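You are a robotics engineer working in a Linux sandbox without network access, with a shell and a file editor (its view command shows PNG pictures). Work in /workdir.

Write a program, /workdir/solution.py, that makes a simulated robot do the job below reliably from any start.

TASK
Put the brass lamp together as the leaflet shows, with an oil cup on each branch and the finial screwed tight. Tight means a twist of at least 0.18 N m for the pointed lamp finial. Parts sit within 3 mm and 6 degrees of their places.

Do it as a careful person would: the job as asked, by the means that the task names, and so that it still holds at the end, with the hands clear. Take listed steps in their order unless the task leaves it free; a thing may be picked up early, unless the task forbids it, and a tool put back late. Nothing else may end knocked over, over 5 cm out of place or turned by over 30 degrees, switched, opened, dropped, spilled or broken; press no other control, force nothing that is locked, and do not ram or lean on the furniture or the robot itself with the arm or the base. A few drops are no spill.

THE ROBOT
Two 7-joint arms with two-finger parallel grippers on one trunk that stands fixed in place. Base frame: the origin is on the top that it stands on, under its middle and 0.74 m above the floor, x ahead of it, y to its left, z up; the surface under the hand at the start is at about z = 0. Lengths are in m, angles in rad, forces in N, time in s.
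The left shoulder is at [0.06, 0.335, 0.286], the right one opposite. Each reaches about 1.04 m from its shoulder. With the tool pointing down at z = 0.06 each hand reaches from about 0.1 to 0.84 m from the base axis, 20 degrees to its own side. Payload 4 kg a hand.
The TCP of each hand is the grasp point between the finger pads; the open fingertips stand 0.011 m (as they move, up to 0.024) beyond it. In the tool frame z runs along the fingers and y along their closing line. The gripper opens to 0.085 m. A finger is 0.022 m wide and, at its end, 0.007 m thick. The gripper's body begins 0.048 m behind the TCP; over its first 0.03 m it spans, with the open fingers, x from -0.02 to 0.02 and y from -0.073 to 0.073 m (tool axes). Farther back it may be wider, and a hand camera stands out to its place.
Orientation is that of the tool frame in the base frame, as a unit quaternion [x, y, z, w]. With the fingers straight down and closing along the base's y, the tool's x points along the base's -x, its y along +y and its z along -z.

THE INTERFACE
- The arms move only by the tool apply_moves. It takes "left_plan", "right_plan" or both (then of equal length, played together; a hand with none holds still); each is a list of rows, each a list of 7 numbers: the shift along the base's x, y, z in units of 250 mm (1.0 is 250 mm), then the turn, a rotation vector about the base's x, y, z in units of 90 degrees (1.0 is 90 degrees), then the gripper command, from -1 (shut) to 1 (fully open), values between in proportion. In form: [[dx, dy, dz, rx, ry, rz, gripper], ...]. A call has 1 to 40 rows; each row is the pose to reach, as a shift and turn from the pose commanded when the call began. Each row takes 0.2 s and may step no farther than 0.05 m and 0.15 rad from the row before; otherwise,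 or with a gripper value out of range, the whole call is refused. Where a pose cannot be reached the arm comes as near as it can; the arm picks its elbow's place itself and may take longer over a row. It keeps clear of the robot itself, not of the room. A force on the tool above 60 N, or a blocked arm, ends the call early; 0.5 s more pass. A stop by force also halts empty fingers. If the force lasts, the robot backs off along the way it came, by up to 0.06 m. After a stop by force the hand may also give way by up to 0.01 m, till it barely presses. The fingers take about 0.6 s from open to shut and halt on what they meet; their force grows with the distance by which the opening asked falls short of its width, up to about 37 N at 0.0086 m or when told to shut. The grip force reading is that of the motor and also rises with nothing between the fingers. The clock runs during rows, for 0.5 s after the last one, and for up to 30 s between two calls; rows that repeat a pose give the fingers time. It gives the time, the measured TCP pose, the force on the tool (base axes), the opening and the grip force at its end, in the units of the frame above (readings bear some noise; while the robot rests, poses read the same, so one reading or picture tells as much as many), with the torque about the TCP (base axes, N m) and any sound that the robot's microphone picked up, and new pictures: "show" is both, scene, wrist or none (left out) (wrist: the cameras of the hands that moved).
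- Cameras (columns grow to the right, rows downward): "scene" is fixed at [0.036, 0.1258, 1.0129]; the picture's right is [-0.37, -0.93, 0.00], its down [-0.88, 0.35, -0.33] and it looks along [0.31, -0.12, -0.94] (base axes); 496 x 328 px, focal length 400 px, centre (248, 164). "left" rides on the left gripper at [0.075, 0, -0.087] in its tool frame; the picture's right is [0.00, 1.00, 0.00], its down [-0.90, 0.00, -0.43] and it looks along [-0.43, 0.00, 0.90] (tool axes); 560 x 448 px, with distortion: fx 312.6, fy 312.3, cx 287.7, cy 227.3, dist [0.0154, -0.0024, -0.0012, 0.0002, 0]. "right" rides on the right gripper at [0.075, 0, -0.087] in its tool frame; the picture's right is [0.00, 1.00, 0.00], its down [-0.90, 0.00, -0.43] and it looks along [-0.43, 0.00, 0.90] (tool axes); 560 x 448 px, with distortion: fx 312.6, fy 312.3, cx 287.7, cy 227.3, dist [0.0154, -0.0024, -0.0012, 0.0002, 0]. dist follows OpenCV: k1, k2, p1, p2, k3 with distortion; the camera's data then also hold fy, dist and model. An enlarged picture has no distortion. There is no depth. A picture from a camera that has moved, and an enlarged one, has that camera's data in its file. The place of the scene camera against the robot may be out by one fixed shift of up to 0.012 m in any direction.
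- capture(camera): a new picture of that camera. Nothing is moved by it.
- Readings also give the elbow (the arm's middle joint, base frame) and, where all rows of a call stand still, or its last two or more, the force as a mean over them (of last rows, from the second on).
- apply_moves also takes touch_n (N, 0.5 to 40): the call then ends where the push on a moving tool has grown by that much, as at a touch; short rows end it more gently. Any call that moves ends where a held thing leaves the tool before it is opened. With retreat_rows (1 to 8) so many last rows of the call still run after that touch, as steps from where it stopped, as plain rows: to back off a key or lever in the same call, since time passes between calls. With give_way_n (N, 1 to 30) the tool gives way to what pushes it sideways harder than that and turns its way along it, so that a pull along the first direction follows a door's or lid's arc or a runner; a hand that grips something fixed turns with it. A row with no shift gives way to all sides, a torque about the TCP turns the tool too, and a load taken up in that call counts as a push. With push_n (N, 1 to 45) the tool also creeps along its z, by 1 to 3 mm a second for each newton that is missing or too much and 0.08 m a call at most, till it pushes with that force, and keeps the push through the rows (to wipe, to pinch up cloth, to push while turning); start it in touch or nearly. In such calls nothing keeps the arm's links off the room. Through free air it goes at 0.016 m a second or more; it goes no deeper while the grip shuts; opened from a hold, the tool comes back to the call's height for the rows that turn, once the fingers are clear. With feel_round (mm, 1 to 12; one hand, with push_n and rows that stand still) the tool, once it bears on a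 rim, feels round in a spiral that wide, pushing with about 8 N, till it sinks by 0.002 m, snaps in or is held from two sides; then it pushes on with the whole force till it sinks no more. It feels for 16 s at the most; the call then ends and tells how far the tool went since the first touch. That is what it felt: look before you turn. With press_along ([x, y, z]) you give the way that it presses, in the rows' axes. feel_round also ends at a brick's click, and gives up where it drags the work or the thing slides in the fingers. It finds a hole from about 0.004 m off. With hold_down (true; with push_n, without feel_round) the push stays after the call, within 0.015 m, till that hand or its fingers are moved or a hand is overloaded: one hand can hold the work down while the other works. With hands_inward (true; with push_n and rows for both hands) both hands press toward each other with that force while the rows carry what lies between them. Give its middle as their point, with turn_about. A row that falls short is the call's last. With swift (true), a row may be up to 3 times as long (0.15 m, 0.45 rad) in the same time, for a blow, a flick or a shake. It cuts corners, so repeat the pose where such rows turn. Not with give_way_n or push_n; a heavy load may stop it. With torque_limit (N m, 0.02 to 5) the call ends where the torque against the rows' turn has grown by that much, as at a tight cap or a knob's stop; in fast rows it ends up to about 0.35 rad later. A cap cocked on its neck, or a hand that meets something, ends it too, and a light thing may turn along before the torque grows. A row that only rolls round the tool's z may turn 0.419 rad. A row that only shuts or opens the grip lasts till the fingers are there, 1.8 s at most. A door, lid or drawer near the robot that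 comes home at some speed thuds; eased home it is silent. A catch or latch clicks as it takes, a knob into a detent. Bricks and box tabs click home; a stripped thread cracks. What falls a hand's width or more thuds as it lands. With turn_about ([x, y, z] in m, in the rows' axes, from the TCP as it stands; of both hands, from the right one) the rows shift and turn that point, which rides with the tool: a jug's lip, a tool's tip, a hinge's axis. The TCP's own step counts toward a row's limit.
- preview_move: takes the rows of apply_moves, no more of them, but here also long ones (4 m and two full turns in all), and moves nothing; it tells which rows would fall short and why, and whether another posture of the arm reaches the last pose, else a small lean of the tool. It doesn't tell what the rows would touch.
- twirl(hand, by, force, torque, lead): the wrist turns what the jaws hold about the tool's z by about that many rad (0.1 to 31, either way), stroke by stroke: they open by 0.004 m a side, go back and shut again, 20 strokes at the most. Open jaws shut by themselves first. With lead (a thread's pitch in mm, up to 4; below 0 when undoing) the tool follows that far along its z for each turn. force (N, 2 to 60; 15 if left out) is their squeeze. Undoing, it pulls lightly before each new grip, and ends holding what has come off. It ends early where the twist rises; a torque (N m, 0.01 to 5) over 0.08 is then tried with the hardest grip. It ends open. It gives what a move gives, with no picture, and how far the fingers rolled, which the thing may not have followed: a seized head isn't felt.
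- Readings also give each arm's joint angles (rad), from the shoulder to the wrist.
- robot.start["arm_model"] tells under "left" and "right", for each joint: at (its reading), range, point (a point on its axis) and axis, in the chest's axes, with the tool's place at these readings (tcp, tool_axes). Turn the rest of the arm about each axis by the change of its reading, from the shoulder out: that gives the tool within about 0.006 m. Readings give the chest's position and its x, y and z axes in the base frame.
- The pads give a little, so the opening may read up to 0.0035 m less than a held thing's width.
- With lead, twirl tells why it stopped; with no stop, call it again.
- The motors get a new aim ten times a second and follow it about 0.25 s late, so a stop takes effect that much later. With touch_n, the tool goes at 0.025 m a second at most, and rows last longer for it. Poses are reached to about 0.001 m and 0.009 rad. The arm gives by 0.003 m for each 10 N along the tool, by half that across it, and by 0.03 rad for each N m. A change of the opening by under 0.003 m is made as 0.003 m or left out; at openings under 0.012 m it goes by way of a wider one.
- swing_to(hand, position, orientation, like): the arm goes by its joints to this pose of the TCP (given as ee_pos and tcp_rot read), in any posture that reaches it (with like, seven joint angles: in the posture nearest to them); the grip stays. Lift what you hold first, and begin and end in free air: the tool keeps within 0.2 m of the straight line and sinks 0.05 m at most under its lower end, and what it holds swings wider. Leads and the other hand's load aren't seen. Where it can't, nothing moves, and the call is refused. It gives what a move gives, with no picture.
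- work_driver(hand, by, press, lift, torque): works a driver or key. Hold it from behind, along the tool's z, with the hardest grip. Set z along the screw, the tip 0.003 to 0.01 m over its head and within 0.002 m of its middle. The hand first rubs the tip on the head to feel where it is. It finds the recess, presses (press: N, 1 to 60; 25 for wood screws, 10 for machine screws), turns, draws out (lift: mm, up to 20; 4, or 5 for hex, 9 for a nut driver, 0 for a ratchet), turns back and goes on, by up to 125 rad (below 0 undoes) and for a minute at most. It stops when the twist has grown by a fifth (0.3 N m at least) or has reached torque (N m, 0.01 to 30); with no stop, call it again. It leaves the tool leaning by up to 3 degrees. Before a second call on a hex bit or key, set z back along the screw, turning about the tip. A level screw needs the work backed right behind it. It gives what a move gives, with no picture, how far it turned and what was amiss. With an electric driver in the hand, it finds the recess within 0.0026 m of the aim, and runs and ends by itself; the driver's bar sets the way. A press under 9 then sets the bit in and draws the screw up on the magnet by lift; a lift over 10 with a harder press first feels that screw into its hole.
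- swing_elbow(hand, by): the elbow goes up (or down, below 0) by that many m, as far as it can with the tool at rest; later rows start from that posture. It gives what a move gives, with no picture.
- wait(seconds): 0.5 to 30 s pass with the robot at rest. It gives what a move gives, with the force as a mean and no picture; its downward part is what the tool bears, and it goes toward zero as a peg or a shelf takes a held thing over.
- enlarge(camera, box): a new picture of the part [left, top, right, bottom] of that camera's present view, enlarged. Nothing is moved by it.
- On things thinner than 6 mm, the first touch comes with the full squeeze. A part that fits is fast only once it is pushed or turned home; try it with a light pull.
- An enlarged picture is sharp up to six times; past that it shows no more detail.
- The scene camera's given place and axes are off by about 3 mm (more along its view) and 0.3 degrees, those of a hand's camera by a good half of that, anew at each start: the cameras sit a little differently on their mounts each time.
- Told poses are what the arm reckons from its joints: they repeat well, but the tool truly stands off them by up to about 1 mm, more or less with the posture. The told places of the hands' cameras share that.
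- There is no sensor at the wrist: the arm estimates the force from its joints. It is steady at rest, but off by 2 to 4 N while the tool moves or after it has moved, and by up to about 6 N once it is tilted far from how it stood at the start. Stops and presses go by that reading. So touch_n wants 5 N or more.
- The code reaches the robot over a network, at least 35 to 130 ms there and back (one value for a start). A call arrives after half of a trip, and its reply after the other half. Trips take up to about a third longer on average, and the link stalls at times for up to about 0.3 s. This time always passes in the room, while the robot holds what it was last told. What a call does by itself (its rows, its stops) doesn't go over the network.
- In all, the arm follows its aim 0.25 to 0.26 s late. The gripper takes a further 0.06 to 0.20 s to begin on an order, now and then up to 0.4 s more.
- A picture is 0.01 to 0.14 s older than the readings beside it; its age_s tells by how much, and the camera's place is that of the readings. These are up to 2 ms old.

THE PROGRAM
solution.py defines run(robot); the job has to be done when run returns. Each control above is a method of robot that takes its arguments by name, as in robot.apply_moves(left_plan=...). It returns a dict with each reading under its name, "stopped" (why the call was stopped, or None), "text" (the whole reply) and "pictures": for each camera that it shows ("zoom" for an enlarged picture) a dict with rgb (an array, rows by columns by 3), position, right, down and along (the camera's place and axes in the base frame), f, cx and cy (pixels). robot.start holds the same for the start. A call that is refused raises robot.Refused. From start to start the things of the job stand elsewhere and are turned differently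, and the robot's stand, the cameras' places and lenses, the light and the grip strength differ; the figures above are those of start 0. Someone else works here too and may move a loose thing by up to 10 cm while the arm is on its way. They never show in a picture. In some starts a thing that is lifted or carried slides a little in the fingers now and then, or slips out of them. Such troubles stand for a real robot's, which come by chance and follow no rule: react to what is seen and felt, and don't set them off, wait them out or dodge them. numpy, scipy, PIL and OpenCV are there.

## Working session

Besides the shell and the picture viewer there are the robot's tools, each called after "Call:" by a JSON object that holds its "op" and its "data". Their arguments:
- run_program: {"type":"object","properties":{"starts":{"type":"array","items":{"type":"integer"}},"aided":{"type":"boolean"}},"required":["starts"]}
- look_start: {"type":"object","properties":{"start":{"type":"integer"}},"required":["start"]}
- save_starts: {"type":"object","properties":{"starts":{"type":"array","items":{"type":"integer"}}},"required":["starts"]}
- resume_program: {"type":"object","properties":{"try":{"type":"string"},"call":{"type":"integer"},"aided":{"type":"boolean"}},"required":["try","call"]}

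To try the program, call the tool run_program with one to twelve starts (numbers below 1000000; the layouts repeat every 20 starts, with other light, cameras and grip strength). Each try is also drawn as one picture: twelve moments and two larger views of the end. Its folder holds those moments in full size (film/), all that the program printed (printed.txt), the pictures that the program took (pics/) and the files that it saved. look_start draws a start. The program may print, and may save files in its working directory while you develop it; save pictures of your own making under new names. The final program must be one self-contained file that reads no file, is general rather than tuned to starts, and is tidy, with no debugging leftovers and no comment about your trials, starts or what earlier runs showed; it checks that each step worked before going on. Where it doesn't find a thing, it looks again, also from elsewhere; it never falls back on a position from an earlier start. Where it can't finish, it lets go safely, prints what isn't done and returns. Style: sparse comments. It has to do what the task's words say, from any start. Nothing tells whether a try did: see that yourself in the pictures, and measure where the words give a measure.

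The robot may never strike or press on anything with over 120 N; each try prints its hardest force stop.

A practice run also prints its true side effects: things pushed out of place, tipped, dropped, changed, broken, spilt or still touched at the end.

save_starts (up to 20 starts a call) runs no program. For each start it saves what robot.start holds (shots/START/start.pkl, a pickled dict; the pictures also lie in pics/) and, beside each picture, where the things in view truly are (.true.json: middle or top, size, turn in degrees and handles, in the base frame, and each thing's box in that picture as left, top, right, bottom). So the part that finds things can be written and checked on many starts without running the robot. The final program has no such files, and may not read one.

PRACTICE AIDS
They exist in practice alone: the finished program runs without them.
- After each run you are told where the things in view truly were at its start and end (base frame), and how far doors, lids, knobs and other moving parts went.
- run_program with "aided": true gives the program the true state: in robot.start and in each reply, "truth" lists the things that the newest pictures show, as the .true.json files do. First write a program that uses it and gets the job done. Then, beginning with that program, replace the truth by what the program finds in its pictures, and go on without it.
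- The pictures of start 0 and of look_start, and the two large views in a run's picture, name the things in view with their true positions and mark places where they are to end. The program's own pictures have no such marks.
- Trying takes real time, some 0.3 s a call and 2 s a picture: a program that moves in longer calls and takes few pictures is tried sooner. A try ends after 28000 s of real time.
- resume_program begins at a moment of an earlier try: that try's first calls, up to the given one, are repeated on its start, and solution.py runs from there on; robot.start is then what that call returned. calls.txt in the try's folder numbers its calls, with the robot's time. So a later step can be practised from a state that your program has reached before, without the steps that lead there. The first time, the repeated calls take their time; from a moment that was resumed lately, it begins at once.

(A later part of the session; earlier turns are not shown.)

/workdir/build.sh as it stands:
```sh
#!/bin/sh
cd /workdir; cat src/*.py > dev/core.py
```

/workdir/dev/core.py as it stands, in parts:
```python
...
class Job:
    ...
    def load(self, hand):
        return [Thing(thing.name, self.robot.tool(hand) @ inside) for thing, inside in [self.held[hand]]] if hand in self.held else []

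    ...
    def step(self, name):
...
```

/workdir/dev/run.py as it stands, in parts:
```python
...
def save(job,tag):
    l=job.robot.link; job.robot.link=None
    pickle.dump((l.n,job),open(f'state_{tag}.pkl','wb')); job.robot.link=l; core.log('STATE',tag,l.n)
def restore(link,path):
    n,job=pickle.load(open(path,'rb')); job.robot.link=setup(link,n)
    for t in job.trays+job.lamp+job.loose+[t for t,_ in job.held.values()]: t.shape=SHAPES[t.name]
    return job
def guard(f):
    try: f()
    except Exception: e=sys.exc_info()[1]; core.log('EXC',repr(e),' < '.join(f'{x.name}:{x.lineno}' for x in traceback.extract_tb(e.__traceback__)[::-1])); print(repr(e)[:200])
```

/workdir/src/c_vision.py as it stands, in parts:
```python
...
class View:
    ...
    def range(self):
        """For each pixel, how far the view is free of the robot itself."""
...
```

```bash
cd /workdir && cat src/g_job.py dev/run.py dev/dbg.py
```

```text
# ---------------------------------------------------------------- the job

ORDER = ["thick stem", "hub", *["branch"] * 5, *["cup"] * 5, "slim stem", "bowl", "finial"]
SEAT = {"thick stem": 36, "hub": 92, "slim stem": 112, "bowl": 162, "finial": 182}   # mm above the foot's sole
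SIDE = {"left": 1, "right": -1}
SPOTS = {"left": [(0.42, 0.27), (0.42, 0.08), (0.26, 0.08), (0.28, 0.27), (0.26, 0.46), (0.42, 0.46)],
         "right": [(0.42, -0.31), (0.42, -0.1), (0.26, -0.1), (0.28, -0.31), (0.26, -0.52), (0.42, -0.52)]}
HEADROOM = 0.27   # nothing on the table stands higher


class Job:
    def __init__(self, link):
        self.robot = Robot(link)
        self.trays, self.lamp, self.loose, self.wall = [], [], [], None
        self.held = {}        # hand: (thing, its pose in the tool frame)
        self.parked = set()

    # ------------------------------------------------------------ room and travel

    def space(self, hand, without=None, other=True):
        robot, balls = self.robot, []
        if other:
            tool = robot.tool(OTHER[hand])
            balls = [arm_balls(OTHER[hand], robot.joints(OTHER[hand])),
                     carry(tool, np.array([[0, 0.03, -0.07], [0, -0.03, -0.07], [0.06, 0, -0.11], [0, 0, -0.12]]))]
        if self.wall is None:
            return Space(hand, np.zeros((1, 3)), HEADROOM, balls)
        clouds = [self.wall] + [tray.cloud()[tray.cloud()[:, 2] > 0.005] for tray in self.trays]
        clouds += [thing.cloud() for thing in self.lamp + self.loose if thing is not without]
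        if other:
            clouds.append(carry(tool, self.bulk(OTHER[hand], 0.008)))
        return Space(hand, np.vstack(clouds), 0.0, balls)

    def floor(self, point):
        inside = [(np.abs(carry(inverse(tray.pose), point)) < tray.shape.points.max(0))[:2].all() for tray in self.trays]
        return TRAY_FLOOR * any(inside)

    def bulk(self, hand, spacing=0.025):
        """Points on the gripper and on what it holds, in the tool frame."""
        points = gripper_cloud(round(self.robot.gap(hand), 3), spacing)
        if hand in self.held:
            thing, inside = self.held[hand]
            points = np.r_[points, carry(inside, thing.shape.landmarks(40))]
        return points

    def travel(self, plan):
        """Brings the hand to the start of a planned path, in the posture planned."""
        robot, hand = self.robot, plan.hand
        self.parked.discard(hand)
        for q in self.space(hand).route(robot.joints(hand), plan.joints[0], self.bulk(hand)):
            robot.swing(hand, q)
        robot.go(hand, plan.path[0], rest=1)

    def reach(self, hand, tools, costs=0):
        """Brings the hand to one of these poses in free air."""
        space = self.space(hand)
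        costs = costs + squeeze(space.hand_room(tools, self.bulk(hand)), 0.01, 0.04)
        plan = space.choose(tools[:, None], costs, [[self.robot.gap(hand)]] * len(tools), self.robot.joints(hand))
        if plan is None:
            raise Setback(f"the {hand} hand cannot get there")
        self.travel(plan)

    def park(self, hand):
        if hand not in self.parked:
            self.reach(hand, moved(pointing(np.arange(0, 360, 20) * DEG, 0), [0.4, 0.62 * SIDE[hand], 0.38]))
            self.parked.add(hand)

    def overlook(self, hand, x, y):
        """Brings the camera high over this spot, looking down and back toward the robot."""
        yaws, tilts = np.array(list(itertools.product([180, 160, 200, 135, 225], [-5, -15, 5]))).T
        tools = pointing(yaws * DEG, tilts * DEG)
        self.park(OTHER[hand])
        self.reach(hand, moved(tools, [x, y, 0.44] - carry(tools, LENS[None, :3, 3])[:, 0]),
                   np.abs(yaws - 180) / 40 + np.abs(tilts + 5) / 15)

    # ------------------------------------------------------------ survey

    def calibrate(self):
        for hand in HANDS:
            self.robot.go(hand, moved(self.robot.tool(hand), (0.36 - self.robot.tool(hand)[2, 3]) * Z), opening=WIDEST)
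        for hand in HANDS:
            for attempt in itertools.count():
                try:
                    self.robot.calibrate(hand)
                    break
                except Setback:
                    if attempt == 3:
                        raise
                    self.overlook(hand, *SPOTS[hand][attempt + 1])

    def survey(self, offset=(0, 0)):
        """Finds the trays, the leaflet, the foot and the parts that are still loose."""
        robot, stops = self.robot, []
        for hand in HANDS:
            for spot in SPOTS[hand]:
                try:
                    self.overlook(hand, *np.add(spot, offset))
                    stops.append((hand, np.add(spot, offset), robot.enlarge(hand)))
                except Setback as setback:
                    log(setback, spot)
        views = [view for _, _, view in stops]
        if not self.lamp:
            foot = find_foot(views)
            if foot is None:
                raise Setback("the lamp's foot is not to be seen")
            self.lamp = [foot]
        self.trays = find_trays(views)
        self.wall = find_leaflet(views, self.lamp[0].pose[:3, 3])
        clumps = find_clumps(views, self.lamp, self.wall)
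        zooms = [[] for _ in clumps]
        for hand, spot, view in stops[::-1]:
            wanted = [k for k, clump in enumerate(clumps) if view in showing(views, clump.mean(0), 3)]
            if wanted:
                try:
                    self.overlook(hand, *spot)
                except Setback:
                    continue
            for k in wanted:
                zooms[k].append(robot.look(hand, np.r_[clumps[k] * [1, 1, 0], clumps[k] + 0.02 * Z], 0.02))
        dump("survey", views, clumps, zooms)
        lacking = collections.Counter(ORDER[len(self.lamp) - 1:])
        lacking.subtract(thing.name for thing, _ in self.held.values())
        found = []
        for clump, near in zip(clumps, zooms):
            found += name_clump(near, clump, list(+lacking), self.trays + self.lamp + [thing for thing, _ in found])
        found.sort(key=lambda pair: -pair[1])
        self.loose = [thing for name in +lacking for thing in [t for t, _ in found if t.name == name][:lacking[name]]]
        for thing in self.loose:
            stand(thing)

    def near(self, thing):
        return [other for other in self.trays + self.lamp + self.loose if other is not thing
                and np.linalg.norm(other.middle() - thing.middle()) < other.shape.radius + 0.07]

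    def load(self, hand):
        return [Thing(thing.name, self.robot.tool(hand) @ inside) for thing, inside in [self.held[hand]]] if hand in self.held else []

    def look(self, hand, points, margin=0.008):
        view = self.robot.look(hand, points, margin)
        view.hiding += self.load(hand)
        return view

    # ------------------------------------------------------------ planning

    def places(self, name):
        """Where such a part may go: (pose, what carries it)."""
        foot, hub = self.lamp[0], self.lamp[min(2, len(self.lamp) - 1)]
        if name == "branch":
            places = [(shift(*hub.pose[:3, 3]) @ spin(Z, heading(hub.pose) + k * 72 * DEG) @ shift(SLOT, 0, 20 * MM), hub)
                      for k in range(5)]
        elif name == "cup":
            places = [(upright(thing.pose @ shift(*DISC)), thing) for thing in self.lamp if thing.name == "branch"]
        else:
            places = [(upright(foot.pose @ shift(z=SEAT[name] * MM)), foot)]
        return [(pose, carrier) for pose, carrier in places if not any(
            thing.name == name and np.linalg.norm(thing.pose[:3, 3] - pose[:3, 3]) < 0.01 for thing in self.lamp)]

    def plan_placing(self, space, name, tool, width, near=None):
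        """How to bring the part to a place with the tool at that pose on it; the plan's choice is (place, turn)."""
        options = [(place, turned) for place in self.places(name) for turned in symmetries(name)]
        poses = np.array([place[0] @ turned for place, turned in options])
        bottom = poses[0, 2, 3] + SHAPES[name].points[:, 2].min()
        costs = np.zeros(len(poses))
        if name == "hub":
            costs += 0
        plan = space.choose(place_paths(poses @ tool, bottom), costs, [openings(width)] * len(poses), near)
        return plan and plan._replace(choice=options[plan.choice])

    def placing_costs(self, hand, name):
        space = self.space(hand, other=False)
        plans = [self.plan_placing(space, name, grasp.tool, grasp.width) if grasp.fits else None
                 for grasp in grasps_for(name)]
        return np.array([plan.cost if plan else np.inf for plan in plans])

    def plan_picking(self, hand, thing, costs, limit):
        """The best way to take the thing, given a cost for each of its grasps; the plan's choice is the grasp."""
        grasps = grasps_for(thing.name)
        options = [(grasp._replace(tool=turned @ grasp.tool), grasp.cost + cost) for grasp, cost in zip(grasps, costs)
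                   if cost + grasp.cost < limit for turned in symmetries(thing.name)]
        options = [option for option in options if (thing.pose @ option[0].tool)[2, 2] < -0.5]
        if not options:
            return None
        tools = thing.pose @ np.array([grasp.tool for grasp, _ in options])
        height = np.array([min(gripper_height(tool, grasp.width + spare) for spare in (0, 0.014))
                           for tool, (grasp, _) in zip(tools, options)]) - self.floor(thing.middle())
        costs = np.array([cost for _, cost in options]) + 0.3 * squeeze(height, 0.7 * MM, 3 * MM) + 0.4 * (np.pi - lean(tools)) ** 2
        usable = np.nonzero(costs < limit)[0]
        plan = self.space(hand, thing, False).choose(pick_paths(tools[usable]), costs[usable],
                                                     [openings(options[k][0].width) for k in usable],
                                                     self.robot.joints(hand), limit)
        return plan and plan._replace(choice=options[usable[plan.choice]][0])

    def plan_fetching(self, thing, placing):
        """The best way to take the thing so that this hand, or the other after it, can fit it."""
        best = None
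        for relay, hand in itertools.product((False, True), HANDS):
            limit = best.cost if best else 12
            if relay and limit > RELAY:
                costs = RELAY + relay_costs(thing.name, placing[OTHER[hand]])
            else:
                costs = placing[hand] + np.where(relay, np.inf, 0)
            best = self.plan_picking(hand, thing, costs, limit) or best
        return best

    # ------------------------------------------------------------ picking

    def refit(self, thing, views):
        """Brings the thing's pose up to date from close views."""
        around = self.near(thing)
        sigma = spread([3, 3, 1.5], 1, 4) if lean(thing.pose) < 3 * DEG and thing.name != "branch" else spread(3, 5, 5)
        pose, score = max((fit(views, thing.shape, thing.pose, sigma, stages, around) for stages in (NEAR, WIDE[:3] + NEAR[1:])),
                          key=lambda result: result[1])
        like = likeness(views, thing.shape, pose, around)
        log("refit", thing.name, score, like, difference(thing.pose, pose) * [1e3, 1e3, 1e3, 57, 57, 57])
        dump("refit", views, [(thing.shape, pose, around)])
        if score * like < 0.2:
            raise Setback(f"the {thing.name} is not where it was")
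        thing.pose = pose

    def feel(self, hand, thing, inside):
        """Finds how the thing sits in the hand."""
        robot = self.robot
        if robot.gap(hand) < 0.002:
            self.held.pop(hand, None)
            raise Setback(f"the {thing.name} is not in the {hand} hand")
        tool = robot.tool(hand)
        view = robot.look(hand, carry(tool @ inside, thing.shape.points), 0.008)
        pose, score = fit([view], thing.shape, tool @ inside, spread(1.5, 4, 4), NEAR, drift=0.002)
        log("feel", thing.name, robot.gap(hand), score, difference(tool @ inside, pose) * [1e3, 1e3, 1e3, 57, 57, 57])
        dump("feel", [view], [(thing.shape, pose)])
        self.held[hand] = thing, inverse(tool) @ pose
        return view

    def pick(self, thing, plan):
        robot, hand, grasp = self.robot, plan.hand, plan.choice
        self.park(OTHER[hand])
        robot.move(hand, opening=plan.opening)
        self.travel(plan)
        views = [robot.look(hand, carry(thing.pose, thing.shape.points), 0.012)]
        robot.go(hand, plan.path[1], rest=1)
        views.append(robot.look(hand, carry(thing.pose, thing.shape.points), 0.012))
        self.refit(thing, views)
        path = pick_paths(thing.pose @ grasp.tool)
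        robot.go(hand, path[2], path[3])
        stopped = robot.move(hand, path[4], touch_n=8, rest=1)
        gap = robot.grip(hand, 0)
        log("grip", stopped, gap, grasp.width, robot.reading[hand + "_grip_force"], robot.force(hand))
        inside = inverse(robot.tool(hand)) @ thing.pose
        self.loose.remove(thing)
        self.held[hand] = thing, inside
        robot.move(hand, moved(robot.tool(hand), 0.03 * Z), stride=0.01)
        robot.move(hand, moved(robot.tool(hand), 0.06 * Z), rest=1)
        self.feel(hand, thing, inside)

    # ------------------------------------------------------------ fitting

    def follow_lamp(self, views):
        """Brings the lamp's pose up to date from these views."""
        foot = self.lamp[0]
        whole = Shape(*((carry(inverse(foot.pose) @ thing.pose, thing.shape.points) / MM, thing.shape.faces)
                        for thing in self.lamp), spacing=20)
        pose, score = fit(views, whole, foot.pose, spread([3, 3, 0.7], 0.15, 3), [("colour", r) for r in (6, 4, 2.5, 1.5, 1)])
        log("lamp", score, difference(foot.pose, pose) * [1e3, 1e3, 1e3, 57, 57, 57])
        dump("lamp", views, [(whole, pose)])
        change = pose @ inverse(foot.pose)
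        for thing in self.lamp:
            thing.pose = change @ thing.pose

    def place(self, hand):
        robot = self.robot
        thing, inside = self.held[hand]
        self.park(OTHER[hand])
        plan = self.plan_placing(self.space(hand), thing.name, inverse(inside), robot.gap(hand), robot.joints(hand))
        if plan is None:
            raise Setback(f"the {thing.name} cannot be fitted as it is held")
        (seat, carrier), turned = plan.choice
        relative = inverse(upright(carrier.pose)) @ seat @ turned
        log("place", hand, plan.cost, plan.opening, plan.joints[0])
        self.travel(plan)
        whole, close = [], []
        for pose in plan.path[:2]:
            robot.go(hand, pose, rest=1)
            whole.append(self.look(hand, np.vstack([part.cloud() for part in self.lamp])))
            if carrier.name != "foot":
                close.append(self.look(hand, carrier.cloud()))
        self.follow_lamp(whole)
        if close:
            self.refit(carrier, close)
        seat = min((pose for pose, _ in self.places(thing.name)), key=lambda pose: np.linalg.norm(pose[:3, 3] - seat[:3, 3]))
        seat = seat @ spin(Z, heading(upright(carrier.pose) @ relative) - heading(seat))
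        entry = {"branch": 0.0196, "cup": 0.0095}.get(thing.name, ROD_TOP + self.lamp[0].pose[2, 3] - seat[2, 3])
        robot.go(hand, moved(seat, (plan.path[2][2, 3] - plan.path[-1][2, 3]) * Z) @ inverse(inside))
        self.feel(hand, thing, inside)
        for _ in range(2):
            robot.go(hand, moved(seat, (entry + 0.005) * Z) @ inverse(self.held[hand][1]), rest=1)
            self.feel(hand, *self.held[hand])
        final = seat @ inverse(self.held[hand][1])
        robot.go(hand, moved(final, (entry + 0.003) * Z), rest=1)
        stopped = robot.move(hand, final, touch_n=8, rest=1)
        log("down", stopped, difference(final, robot.tool(hand)) * [1e3, 1e3, 1e3, 57, 57, 57], robot.force(hand))
        if thing.name == "finial":
            return
        self.feel(hand, *self.held[hand])
        thing.pose = robot.tool(hand) @ self.held[hand][1]
        log("held at", difference(seat, thing.pose) * [1e3, 1e3, 1e3, 57, 57, 57])
        robot.grip(hand, plan.opening)
        del self.held[hand]
        self.lamp.append(thing)
        robot.go(hand, moved(robot.tool(hand), 0.02 * Z), stride=0.01)
        robot.go(hand, plan.path[2], rest=1)
        views = [robot.look(hand, thing.cloud())]
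        robot.go(hand, plan.path[0], rest=1)
        views.append(robot.look(hand, thing.cloud()))
        self.refit(thing, views)
        log("placed", thing.name, difference(seat, thing.pose) * [1e3, 1e3, 1e3, 57, 57, 57])

    def step(self, name):
        placing = {hand: self.placing_costs(hand, name) for hand in HANDS}
        plans = [(self.plan_fetching(thing, placing), thing) for thing in self.loose if thing.name == name]
        plan, thing = min((pair for pair in plans if pair[0]), key=lambda pair: pair[0].cost)
        log("pick", name, plan.hand, plan.cost, plan.opening, plan.choice[1:], (np.pi - lean(plan.path[-1])) / DEG, plan.joints[0])
        self.pick(thing, plan)
        hand = plan.hand
        if not plan.choice.fits or not np.isfinite(placing[hand]).any():
            hand = self.relay(hand)
        self.place(hand)


RELAY = 2.5


def relay_costs(name, placing):
    return np.full(len(placing), np.inf)


def openings(width):
    return [min(width + spare, WIDEST) for spare in (0.014, 0.007)]


def stand(thing):
    """Turns the model of a part that is alike at both ends so that its z does not point down."""
    if thing.name in ("thick stem", "slim stem", "hub") and thing.pose[2, 2] < 0:
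        thing.pose = thing.pose @ shift(z=2 * thing.shape.middle[2]) @ spin(X, np.pi)


def dump(*a): pass
"""dev harness: logging, dumps, checkpoints"""
import sys,time,os,pickle,traceback,json
sys.path.insert(0,'/workdir/dev')
import dbg,core
from dbg import *
class Link:
    def __init__(s,l,n=0): s._l=l; s.n=n; s.start=l.start; s.Refused=l.Refused; s.clock=0; s.last=l.start; s.tr=open('trace.txt','w',buffering=1)
    def __getattr__(s,k):
        def f(**a):
            s.n+=1; t=s.clock; h=a.get('hand') or ('left' if 'left_plan' in a else 'right')
            try: r=getattr(s._l,k)(**a)
            except s.Refused as e:
                s.n-=1; core.log('REFUSED',k,h,str(e)[:100],np.array(s.last[h+'_joint angles']),np.array(a.get('like',[0])),np.array(s.last[core.OTHER[h]+'_joint angles'])); raise
            s.clock=r.get('clock',s.clock)
            if 'clock' in r:
                s.last=r
                print(s.n,k,h,f'{s.clock-t:.1f}s',fmt(np.array(r[h+'_ee_pos'])),fmt(np.array(r[h+'_joint angles'])),'F',fmt(np.array(r[h+'_ft_force'])),'gap',r[h+'_finger_gap'],'dq '+fmt(np.abs(np.array(a['like'])-r[h+'_joint angles']).max()) if 'like' in a else {x:y for x,y in a.items() if 'plan' not in x},file=s.tr)
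                if 'ound' in r['text']: core.log('SOUND',[x for x in r['text'].splitlines() if 'ound' in x])
            if r.get('stopped'): core.log('STOP',k,r['stopped'])
            return r
        return f
def fmt(x):
    if isinstance(x,(float,np.floating)): return f'{x:.4g}'
    if isinstance(x,np.ndarray): return np.array2string(x,precision=3 if abs(x).max()<1 else 2,suppress_small=True,max_line_width=300)
    if isinstance(x,tuple): return '('+' '.join(map(fmt,x))+')'
    return str(x)
def setup(link,n=0,pics=True):
    L=Link(link,n); f=open('log.txt','w',buffering=1); t0=time.time()
    core.log=lambda *a: print(f'[{L.n} {L.clock:.0f}s {time.time()-t0:.0f}r]',*map(fmt,a),file=f)
    os.makedirs('d',exist_ok=True)
    def dump(name,views,*rest):
        if name=='survey':
            al=views+[v for z in rest[1] for v in z]; cs=[v.cache for v in al]
            for v in al: v.cache={}
            pickle.dump((views,*rest),open(f'survey{L.n}.pkl','wb'))
            for v,c in zip(al,cs): v.cache=c
        elif pics:
            try: cv2.imwrite(f'd/{L.n:04d}_{name}.jpg',np.hstack([cv2.resize(draw(v,[tuple(t) for t in rest[0]],f'{L.n} {name}'),(560,448)) for v in views]))
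            except Exception as e: core.log('dump failed',e)
    core.dump=dump
    return L
def save(job,tag):
    l=job.robot.link; job.robot.link=None
    pickle.dump((l.n,job),open(f'state_{tag}.pkl','wb')); job.robot.link=l; core.log('STATE',tag,l.n)
def restore(link,path):
    n,job=pickle.load(open(path,'rb')); job.robot.link=setup(link,n)
    for t in job.trays+job.lamp+job.loose+[t for t,_ in job.held.values()]: t.shape=SHAPES[t.name]
    return job
def guard(f):
    try: f()
    except Exception: e=sys.exc_info()[1]; core.log('EXC',repr(e),' < '.join(f'{x.name}:{x.lineno}' for x in traceback.extract_tb(e.__traceback__)[::-1])); print(repr(e)[:200])
import sys; sys.path.insert(0,'/workdir/dev')
import pickle, numpy as np, cv2
from core import *
np.set_printoptions(precision=3,suppress=True,linewidth=160)
def draw(v,things,label='',rot=False):
    im=v.rgb[:,:,::-1].copy()
    for t in things:
        shape,pose=t[:2]
        l,n,c=v.outline(shape,pose,t[2] if len(t)>2 else (),500)
        for p,k in zip(v.project(carry(pose,l))[0],c):
            im[int(round(p[1])),int(round(p[0]))]=(0,0,255) if k else (255,0,255)
            cv2.circle(im,(int(p[0]*16),int(p[1]*16)),10,(0,0,255) if k else (255,0,255),-1,cv2.LINE_AA,4)
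    if rot: im=cv2.rotate(im,cv2.ROTATE_180)
    cv2.putText(im,label,(4,16),0,0.5,(0,255,0),1)
    return im
def grid(ims,cols,out='/workdir/tmp/a.png',sc=1):
    h=max(i.shape[0] for i in ims); w=max(i.shape[1] for i in ims); rows=(len(ims)+cols-1)//cols
    M=np.zeros((rows*h,cols*w,3),np.uint8)
    for k,i in enumerate(ims): M[k//cols*h:k//cols*h+i.shape[0],k%cols*w:k%cols*w+i.shape[1]]=i if i.ndim==3 else i[...,None]
    if sc!=1: M=cv2.resize(M,None,fx=sc,fy=sc,interpolation=cv2.INTER_AREA)
    cv2.imwrite(out,M)
def LV(n,hand='left'): return View(pickle.load(open(n+'.pkl','rb'))[0],hand,np.eye(4),[])
def show(T): return f"{(T[:3,3]*1000).round(2)} ypr {Rotation.from_matrix(T[:3,:3]).as_euler('ZYX',degrees=True).round(1)}"
def load8(s):
    p,corr=pickle.load(open('/workdir/tmp/fing.pkl','rb'))
    d=pickle.load(open(f'/workdir/runs/008_start{s}/data.pkl','rb'))
    for n,v in d:
        v.camera=v.tool@LENS@corr[s,v.hand]; v.hiding=[(gripper_shape(v.gap),v.tool)]
    return [v for n,v in d if n=='full'],[v for n,v in d if n=='zoom']
def truth(s):
    import json
    return json.load(open(f'/workdir/shots/{s%20}/pics/000_scene.true.json'))['things']
NM={'small oil cup':'cup','five-slot lamp hub':'hub','wide oil bowl':'bowl','thick lamp stem':'thick stem','slim lamp stem':'slim stem','lamp foot':'foot','lamp branch':'branch','pointed lamp finial':'finial'}
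def compare(things,tr):
    out=[]
    for t in tr:
        if t['name'] not in NM: continue
        c=[(np.linalg.norm(x.middle()-t['centre']),x) for x in things if x.name==NM[t['name']]]
        d,x=min(c,key=lambda p:p[0]) if c else (9,None)
        if d>0.003 or abs(lean(x.pose)/DEG-t['tilt'])>6: out.append(f"{NM[t['name']]} {t['centre']} tilt {t['tilt']}: off {d*1e3:.0f} {lean(x.pose)/DEG if x else 0:.0f}")
    return out
```

View /workdir/start0/pics/000_scene.png

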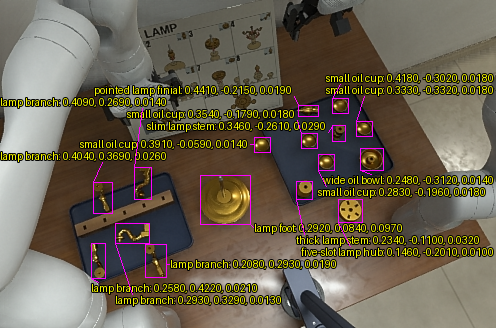

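```bash
cd /workdir && python3 -c "
import json
for s in range(20):
    T=json.load(open(f'shots/{s}/pics/000_scene.true.json'))['things']
    b=[(t['centre'][0],t['centre'][1],t['centre'][2],t['tilt']) for t in T if t['name']=='lamp branch']
    f=[(t['centre'],t['tilt']) for t in T if 'finial' in t['name']]
    ft=[t['centre'][:2] for t in T if t['name']=='lamp foot']
    odd=[(t['name'],t['tilt']) for t in T if t['tilt']>5 and t['name'] not in('lamp branch','pointed lamp finial') and ('lamp' in t['name'] or 'oil' in t['name'])]
    print(s,ft,f,odd); print('    ',[(round(x,2),round(y,2),round(z,3),round(t)) for x,y,z,t in b])
"; python3 -c "
import json
T=json.load(open('/workdir/shots/0/pics/000_scene.true.json'))
print(T.keys()); print(T['things'][0]); print([t for t in T['things'] if t['name']=='lamp branch'][0])"; ls runs; ls runs/010_start0; cat runs/010_start0/log.txt | cut -c1-220 | tail -40
```

```text
0 [[0.292, 0.084]] [([0.441, -0.215, 0.019], 81)] []
     [(0.26, 0.42, 0.021, 7), (0.4, 0.37, 0.026, 1), (0.29, 0.33, 0.013, 90), (0.21, 0.29, 0.019, 3), (0.41, 0.27, 0.014, 67)]
1 [[0.368, -0.052]] [([0.242, -0.161, 0.014], 98)] []
     [(0.27, 0.36, 0.018, 11), (0.21, 0.24, 0.019, 3), (0.33, 0.36, 0.016, 43), (0.29, 0.12, 0.021, 7), (0.39, 0.26, 0.021, 7)]
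2 [[0.309, 0.081]] [([0.368, -0.072, 0.031], 0)] []
     [(0.35, 0.47, 0.021, 61), (0.16, 0.47, 0.017, 22), (0.32, 0.35, 0.027, 26), (0.18, 0.32, 0.021, 7), (0.4, 0.24, 0.009, 90)]
3 [[0.381, 0.025]] [([0.418, -0.122, 0.031], 0)] []
     [(0.41, 0.44, 0.019, 3), (0.26, 0.36, 0.013, 90), (0.31, 0.34, 0.035, 2), (0.29, 0.21, 0.018, 11), (0.4, 0.26, 0.014, 66)]
4 [[0.272, -0.129]] [([0.326, -0.231, 0.014], 98)] []
     [(0.42, 0.06, 0.026, 6), (0.25, 0.19, 0.021, 7), (0.35, 0.28, 0.009, 90), (0.31, 0.08, 0.035, 2), (0.2, 0.01, 0.009, 87)]
5 [[0.346, 0.052]] [([0.425, -0.268, 0.019], 81)] []
     [(0.22, 0.35, 0.025, 17), (0.2, 0.23, 0.012, 65), (0.29, 0.46, 0.018, 11), (0.3, 0.23, 0.013, 90), (0.41, 0.29, 0.018, 11)]
6 [[0.345, -0.028]] [([0.205, -0.157, 0.015], 80)] []
     [(0.42, 0.18, 0.016, 59), (0.37, 0.36, 0.027, 2), (0.23, 0.25, 0.018, 84), (0.22, 0.2, 0.019, 3), (0.39, 0.27, 0.017, 114)]
7 [[0.368, 0.091]] [([0.361, -0.048, 0.015], 81)] []
     [(0.26, 0.45, 0.014, 67), (0.31, 0.38, 0.035, 2), (0.2, 0.33, 0.012, 65), (0.26, 0.23, 0.021, 7), (0.38, 0.26, 0.021, 7)]
8 [[0.374, 0.072]] [([0.425, -0.149, 0.019], 81)] []
     [(0.19, 0.2, 0.009, 83), (0.41, 0.47, 0.009, 84), (0.21, 0.35, 0.018, 11), (0.3, 0.28, 0.035, 2), (0.22, 0.43, 0.027, 3)]
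9 [[0.379, 0.059]] [([0.366, -0.05, 0.015], 81)] []
     [(0.27, 0.25, 0.013, 89), (0.3, 0.36, 0.021, 7), (0.42, 0.28, 0.013, 55), (0.41, 0.2, 0.017, 7), (0.22, 0.23, 0.014, 67)]
10 [[0.35, 0.067]] [([0.428, -0.214, 0.019], 81)] []
     [(0.23, 0.46, 0.012, 65), (0.28, 0.33, 0.021, 7), (0.37, 0.39, 0.013, 83), (0.39, 0.26, 0.014, 57), (0.2, 0.21, 0.012, 65)]
11 [[0.251, -0.048]] [([0.338, -0.2, 0.019], 81)] []
     [(0.29, 0.36, 0.019, 3), (0.39, 0.21, 0.013, 90), (0.23, 0.28, 0.014, 67), (0.41, 0.1, 0.017, 7), (0.19, 0.1, 0.009, 90)]
12 [[0.329, -0.005]] [([0.385, -0.153, 0.019], 81)] []
     [(0.36, 0.27, 0.027, 3), (0.38, 0.16, 0.009, 83), (0.18, 0.22, 0.021, 7), (0.23, 0.3, 0.013, 90), (0.26, 0.2, 0.035, 2)]
13 [[0.301, -0.164]] [([0.189, -0.307, 0.015], 81)] []
     [(0.19, 0.09, 0.021, 7), (0.24, 0.07, 0.013, 83), (0.17, 0.21, 0.018, 11), (0.34, -0.01, 0.021, 7), (0.36, 0.08, 0.019, 3)]
14 [[0.357, 0.067]] [([0.42, -0.051, 0.015], 81)] []
     [(0.4, 0.41, 0.018, 91), (0.41, 0.34, 0.026, 0), (0.25, 0.43, 0.021, 7), (0.42, 0.22, 0.017, 7), (0.33, 0.15, 0.009, 83)]
15 [[0.34, 0.077]] [([0.35, -0.045, 0.015], 81)] []
     [(0.23, 0.45, 0.019, 3), (0.2, 0.2, 0.026, 6), (0.41, 0.22, 0.018, 11), (0.38, 0.36, 0.021, 7), (0.22, 0.3, 0.014, 66)]
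16 [[0.343, 0.072]] [([0.378, -0.129, 0.019], 81)] []
     [(0.27, 0.22, 0.021, 7), (0.41, 0.37, 0.021, 7), (0.26, 0.29, 0.021, 7), (0.42, 0.21, 0.013, 65), (0.25, 0.44, 0.017, 112)]
17 [[0.276, 0.073]] [([0.431, -0.303, 0.019], 81)] []
     [(0.39, 0.45, 0.024, 16), (0.31, 0.41, 0.035, 2), (0.2, 0.29, 0.012, 65), (0.4, 0.26, 0.014, 67), (0.3, 0.32, 0.021, 7)]
18 [[0.302, 0.07]] [([0.429, -0.097, 0.019], 81)] []
     [(0.29, 0.46, 0.035, 2), (0.28, 0.36, 0.021, 7), (0.41, 0.34, 0.014, 56), (0.22, 0.36, 0.021, 7), (0.41, 0.4, 0.013, 55)]
19 [[0.298, 0.096]] [([0.312, -0.045, 0.019], 81)] []
     [(0.15, 0.45, 0.013, 55), (0.22, 0.35, 0.021, 7), (0.37, 0.41, 0.012, 65), (0.35, 0.27, 0.019, 3), (0.25, 0.27, 0.035, 2)]
dict_keys(['time_s', 'things'])
{'name': 'lamp foot', 'centre': [0.292, 0.084, 0.097], 'size': [0.128, 0.128, 0.194], 'yaw': 23.0, 'tilt': 0, 'foot_top_z': [0.0, 0.195], 'box': [200, 175, 250, 224]}
{'name': 'lamp branch', 'centre': [0.258, 0.422, 0.021], 'size': [0.083, 0.024, 0.042], 'yaw': 177.0, 'tilt': 7, 'foot_top_z': [-0.005, 0.047], 'box': [91, 243, 105, 278]}
002_start1
003_start0
004_start0
005_start0
006_start0
007_start0
008_start1
008_start10
008_start13
008_start19
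008_start2
008_start6
009_start0
010_start0
calls.txt
d
film
film.png
log.txt
pics
printed.txt
solution.py
state_0.pkl
state_1.pkl
state_s.pkl
survey176.pkl
trace.txt
[176 263s 162r] clump 88 [ 0.333 -0.332  0.03 ] cup 0.6154
[176 263s 164r] clump 87 [ 0.438 -0.218  0.029] finial 0.4468
[176 263s 165r] clump 84 [ 0.235 -0.11   0.031] thick stem 0.7339
[176 263s 167r] clump 76 [ 0.283 -0.195  0.029] cup 0.705
[176 263s 169r] clump 74 [0.21  0.297 0.024] branch 0.3529
[176 263s 173r] clump 74 [0.248 0.427 0.026] branch 0.3382
[176 263s 177r] clump 54 [0.29  0.335 0.016] branch 0.3844
[176 263s 179r] clump 49 [ 0.347 -0.261  0.033] slim stem 0.5448
[176 263s 179r] STATE s 176
[176 263s 179r] MISS ['branch [0.258, 0.422, 0.021] tilt 7: off 7 8', 'branch [0.404, 0.369, 0.026] tilt 1: off 4 1', 'branch [0.293, 0.329, 0.013] tilt 90: off 6 89', 'branch [0.208, 0.293, 0.019] tilt 3: off 5 2', 'bra
[176 263s 181r] pick thick stem left 0.3423 0.046 (0.032 0 True) 40.09 [ 0.8   0.76 -0.    1.4  -0.48  1.52 -0.63]
[183 302s 195r] refit thick stem 0.8307 0.9065 [ 0.3   1.48 -0.28  0.4  -0.07  0.29]
[186 307s 197r] grip None 0.0314 0.032 37.1 [-1.2 -1.1 -0.5]
[189 310s 199r] feel thick stem 0.0314 0.8768 [-1.23 -0.6  -0.37 -0.23 -0.22 -0.73]
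[189 310s 200r] place left 0.04528 0.0454 [ 0.48  0.41  0.    1.65 -0.57  1.52 -0.86]
[195 316s 204r] lamp 0.6964 [-2.    1.22  0.3  -0.   -0.   -0.19]
[197 317s 206r] feel thick stem 0.0314 0.8471 [ 0.042  0.056  0.024  0.04  -0.004 -0.191]
[199 318s 207r] feel thick stem 0.0314 0.8203 [ 0.009 -0.008  0.004 -0.014  0.005 -0.058]
[201 319s 208r] feel thick stem 0.0314 0.8182 [ 0.01   0.007  0.003  0.016 -0.01   0.453]
[203 328s 214r] down None [-1.33  0.35  0.73  0.12  0.04  0.32] [-4.9 -2.6 -2.3]
[204 328s 214r] feel thick stem 0.0314 0.763 [-1.25  0.09 -0.01  0.11  1.28  0.17]
[204 328s 214r] held at [-2.7  -0.32  0.27  0.    1.24 -0.16]
[210 334s 218r] refit thick stem 0.7749 0.8941 [ 0.71  1.27  0.2  -0.09  0.04 -0.05]
[210 334s 218r] placed thick stem [-1.98  0.94  0.45 -0.09  1.29 -0.21]
[210 334s 218r] STATE 0 210
[210 334s 220r] pick hub left 0.1758 0.072 (0.058 0 True) 30.24 [ 1.09  0.71 -0.    1.55 -0.56  1.12 -0.95]
[216 342s 223r] refit hub 0.874 0.7928 [-0.86  1.18 -0.06  0.31 -0.37 -0.4 ]
[219 346s 225r] grip None 0.0576 0.058 36.4 [-3.4 -1.4 -1.2]
[222 349s 227r] feel hub 0.0576 0.8935 [-0.308 -0.674  0.252 -0.071 -0.061  0.136]
[222 349s 227r] place left 0.04114 0.0716 [ 0.7   0.42 -0.    1.65 -0.33  1.49 -0.6 ]
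[228 355s 232r] lamp 0.7066 [ 0.548  0.006 -0.37   0.061  0.043  0.201]
[230 356s 233r] feel hub 0.0576 0.8991 [ 0.03   0.016  0.008  0.011 -0.003 -0.003]
[232 357s 234r] feel hub 0.0576 0.9048 [-0.037 -0.014 -0.013 -0.019  0.016  0.01 ]
[234 358s 235r] feel hub 0.0576 0.9068 [ 0.007  0.014  0.005  0.011  0.002 -0.011]
[236 364s 239r] down None [-0.959  0.879 -0.375  0.122  0.45   0.074] [-0.6 -0.4 -0.9]
[237 364s 239r] feel hub 0.0576 0.8175 [-0.019 -0.012  0.02   0.001  0.035  0.074]
[237 364s 239r] held at [-0.222 -0.929  0.773  0.182 -0.382 -0.051]
[243 370s 243r] refit hub 0.8771 0.9405 [ 0.51  1.25 -0.31  0.17  0.47  0.19]
[243 370s 243r] placed hub [0.292 0.32  0.472 0.353 0.088 0.138]
[243 370s 243r] STATE 1 243
```

```bash
cd /workdir && ./build.sh && cat > solution.py <<'EOF'
import sys; sys.path.insert(0,'/workdir/dev')
from run import *
def run(link):
    job=restore(link,'/workdir/runs/010_start0/state_1.pkl')
    job.parked=set()
    def f():
        for k,name in enumerate(['branch']*3+['cup']*2+['slim stem','bowl']):
            job.step(name); save(job,k+2)
    guard(f)
EOF
tail -3 runs/010_start0/calls.txt
```

```text
241 369.1 s enlarge
242 370.3 s apply_moves
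243 370.4 s enlarge
```

Call:
{"op": "resume_program", "data": {"try": "010_start0", "call": 243}}

```text
start 0: the program ran to its end; ended at 463 s after 81 calls; force stops 0; side effects: none; picture: runs/011_start0/film.png
truly, at the start (base frame, m): lamp foot middle [0.292, 0.084, 0.097], turned 23.0 degrees; thick lamp stem middle [0.234, -0.11, 0.032], turned 169.0 degrees; five-slot lamp hub middle [0.146, -0.201, 0.01], turned 13.0 degrees; slim lamp stem middle [0.346, -0.261, 0.029], turned 150.0 degrees; wide oil bowl middle [0.248, -0.312, 0.014], turned -90.0 degrees; lamp branch middle [0.258, 0.422, 0.021], turned 177.0 degrees; small oil cup middle [0.354, -0.179, 0.018], turned 85.0 degrees; lamp branch middle [0.404, 0.369, 0.026], turned 6.0 degrees; small oil cup middle [0.283, -0.196, 0.018], turned 101.0 degrees; lamp branch middle [0.293, 0.329, 0.013], turned 76.0 degrees; small oil cup middle [0.333, -0.332, 0.018], turned -90.0 degrees; lamp branch middle [0.208, 0.293, 0.019], turned 8.0 degrees; small oil cup middle [0.391, -0.059, 0.014], turned 98.0 degrees; lamp branch middle [0.409, 0.269, 0.014], turned 143.0 degrees; small oil cup middle [0.418, -0.302, 0.018], turned -90.0 degrees; pointed lamp finial middle [0.441, -0.215, 0.019], turned -106.0 degrees
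truly, at the end (base frame, m): lamp foot middle [0.292, 0.084, 0.097], turned 23.0 degrees; five-slot lamp hub middle [0.292, 0.085, 0.102], turned 3.0 degrees; slim lamp stem middle [0.346, -0.261, 0.029], turned 150.0 degrees; wide oil bowl middle [0.248, -0.312, 0.014], turned -90.0 degrees; lamp branch middle [0.258, 0.422, 0.021], turned 177.0 degrees; small oil cup middle [0.354, -0.179, 0.018], turned 85.0 degrees; lamp branch middle [0.323, 0.131, 0.113], turned 57.0 degrees; small oil cup middle [0.283, -0.196, 0.018], turned 101.0 degrees; lamp branch middle [0.293, 0.329, 0.013], turned 76.0 degrees; small oil cup middle [0.333, -0.332, 0.018], turned -90.0 degrees; lamp branch middle [0.346, 0.069, 0.113], turned -16.0 degrees; small oil cup middle [0.391, -0.059, 0.014], turned 98.0 degrees; lamp branch middle [0.409, 0.269, 0.014], turned 143.0 degrees; small oil cup middle [0.418, -0.302, 0.018], turned -90.0 degrees; pointed lamp finial middle [0.439, -0.215, 0.019], turned -149.0 degrees; lamp leaflet middle [0.599, 0.038, 0.133], turned -95.0 degrees
Setback('the branch is not where it was')
```

```bash
cd /workdir && cut -c1-200 runs/011_start0/log.txt; ls runs/011_start0/d
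```

```text
[243 0s 3r] pick branch right 0.871 0.0234 (0.0094 0.15 True) 12.34 [ 1.25  0.86 -0.    1.04 -0.2   1.34 -1.06]
[254 391s 12r] refit branch 0.7398 0.9177 [ 1.37 -4.47  2.78 -0.17  0.72 -0.02]
[257 395s 14r] grip None 0.0099 0.0094 37.2 [ 0.  -0.8  1.1]
[260 398s 16r] feel branch 0.0099 0.8038 [ 0.136  0.333  0.032 -0.559 -0.214  0.067]
[260 398s 16r] place right 0.3123 0.0239 [ 0.97  0.37 -0.    1.53 -0.18  1.3  -1.17]
[269 406s 23r] lamp 0.8515 [-1.4  -2.87  0.16 -0.39  0.34  0.24]
[269 406s 24r] refit hub 0.9225 0.9568 [ 0.057  0.099  0.257 -0.028 -0.249 -0.155]
[271 408s 25r] feel branch 0.0099 0.803 [ 0.055 -0.138  0.019 -0.339 -0.056  0.142]
[273 409s 27r] feel branch 0.0099 0.7786 [ 0.019 -0.096  0.08  -0.096  0.027  0.058]
[275 410s 28r] feel branch 0.0099 0.7899 [ 0.006  0.175 -0.005  0.221 -0.007 -0.113]
[277 413s 30r] down None [ 0.13   0.923 -0.285  0.247 -0.213  0.119] [-0.3 -1.5  3.4]
[278 413s 31r] feel branch 0.0099 0.7273 [-0.015  0.067  0.046 -0.163  0.049 -0.085]
[278 413s 31r] held at [ 0.057 -0.723  0.328  0.058  0.264 -0.243]
[284 419s 34r] refit branch 0.7198 0.935 [ 0.03  0.07  1.02 -0.18  1.82 -0.38]
[284 419s 34r] placed branch [ 0.1  -0.65  1.35 -0.12  2.09 -0.62]
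[284 419s 34r] STATE 2 284
[284 419s 36r] pick branch left 1.794 0.0234 (0.0094 0.15 True) 29.03 [ 0.01  0.59  0.    1.67 -0.04  1.38 -0.09]
[294 434s 43r] refit branch 0.7947 0.8993 [ 1.74 -1.36 -3.19 -0.03 -0.47 -0.4 ]
[297 439s 45r] grip None 0.0099 0.0094 37.1 [-4.3 -1.5  0.3]
[300 441s 47r] feel branch 0.0099 0.7618 [ 0.176  0.008  0.012  0.724 -0.122 -0.185]
[300 441s 47r] place left 0.3878 0.0239 [ 0.42  0.23  0.    1.86 -0.57  1.18 -1.17]
[309 450s 55r] lamp 0.6607 [-0.6   2.05 -0.19  0.04  0.01 -0.26]
[309 450s 55r] refit hub 0.9098 0.966 [-0.121  0.077 -0.102  0.57  -0.126 -0.653]
[311 452s 57r] feel branch 0.0099 0.7599 [ 0.035 -0.042 -0.166 -0.076 -0.132 -0.008]
[313 454s 58r] feel branch 0.0099 0.7493 [ 0.092 -0.006  0.017 -0.052 -0.059 -0.007]
[315 455s 59r] feel branch 0.0099 0.7408 [-0.014 -0.006  0.002  0.007  0.011  0.005]
[317 458s 61r] down None [-0.783  0.019 -0.044 -0.264 -0.292  0.24 ] [ 0.  -1.9 -3.5]
[318 458s 61r] feel branch 0.0099 0.7169 [-0.126 -0.002 -0.003 -0.014  0.084  0.004]
[318 458s 61r] held at [-0.917 -0.158  0.515 -0.363  0.373 -0.075]
[324 463s 64r] refit branch 0.7492 0 [ 1.92  0.05 -0.28  0.37 -0.68 -0.14]
[324 463s 64r] EXC Setback('the branch is not where it was') refit:1273 < place:1370 < step:1382 < f:8 < guard:50
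0254_refit.jpg
0260_feel.jpg
0269_lamp.jpg
0269_refit.jpg
0271_feel.jpg
0273_feel.jpg
0275_feel.jpg
0278_feel.jpg
0284_refit.jpg
0294_refit.jpg
0300_feel.jpg
0309_lamp.jpg
0309_refit.jpg
0311_feel.jpg
0313_feel.jpg
0315_feel.jpg
0318_feel.jpg
0324_refit.jpg
```

```bash
cd /workdir/runs/011_start0/d && python3 -c "
import cv2,numpy as np
a=[cv2.imread(f) for f in ['0324_refit.jpg','0284_refit.jpg']]
b=np.hstack([cv2.imread(f) for f in ['0315_feel.jpg','0318_feel.jpg']])
cv2.imwrite('/workdir/tmp/a.png',np.vstack(a+[b]))"
```

```text
(no output)
```

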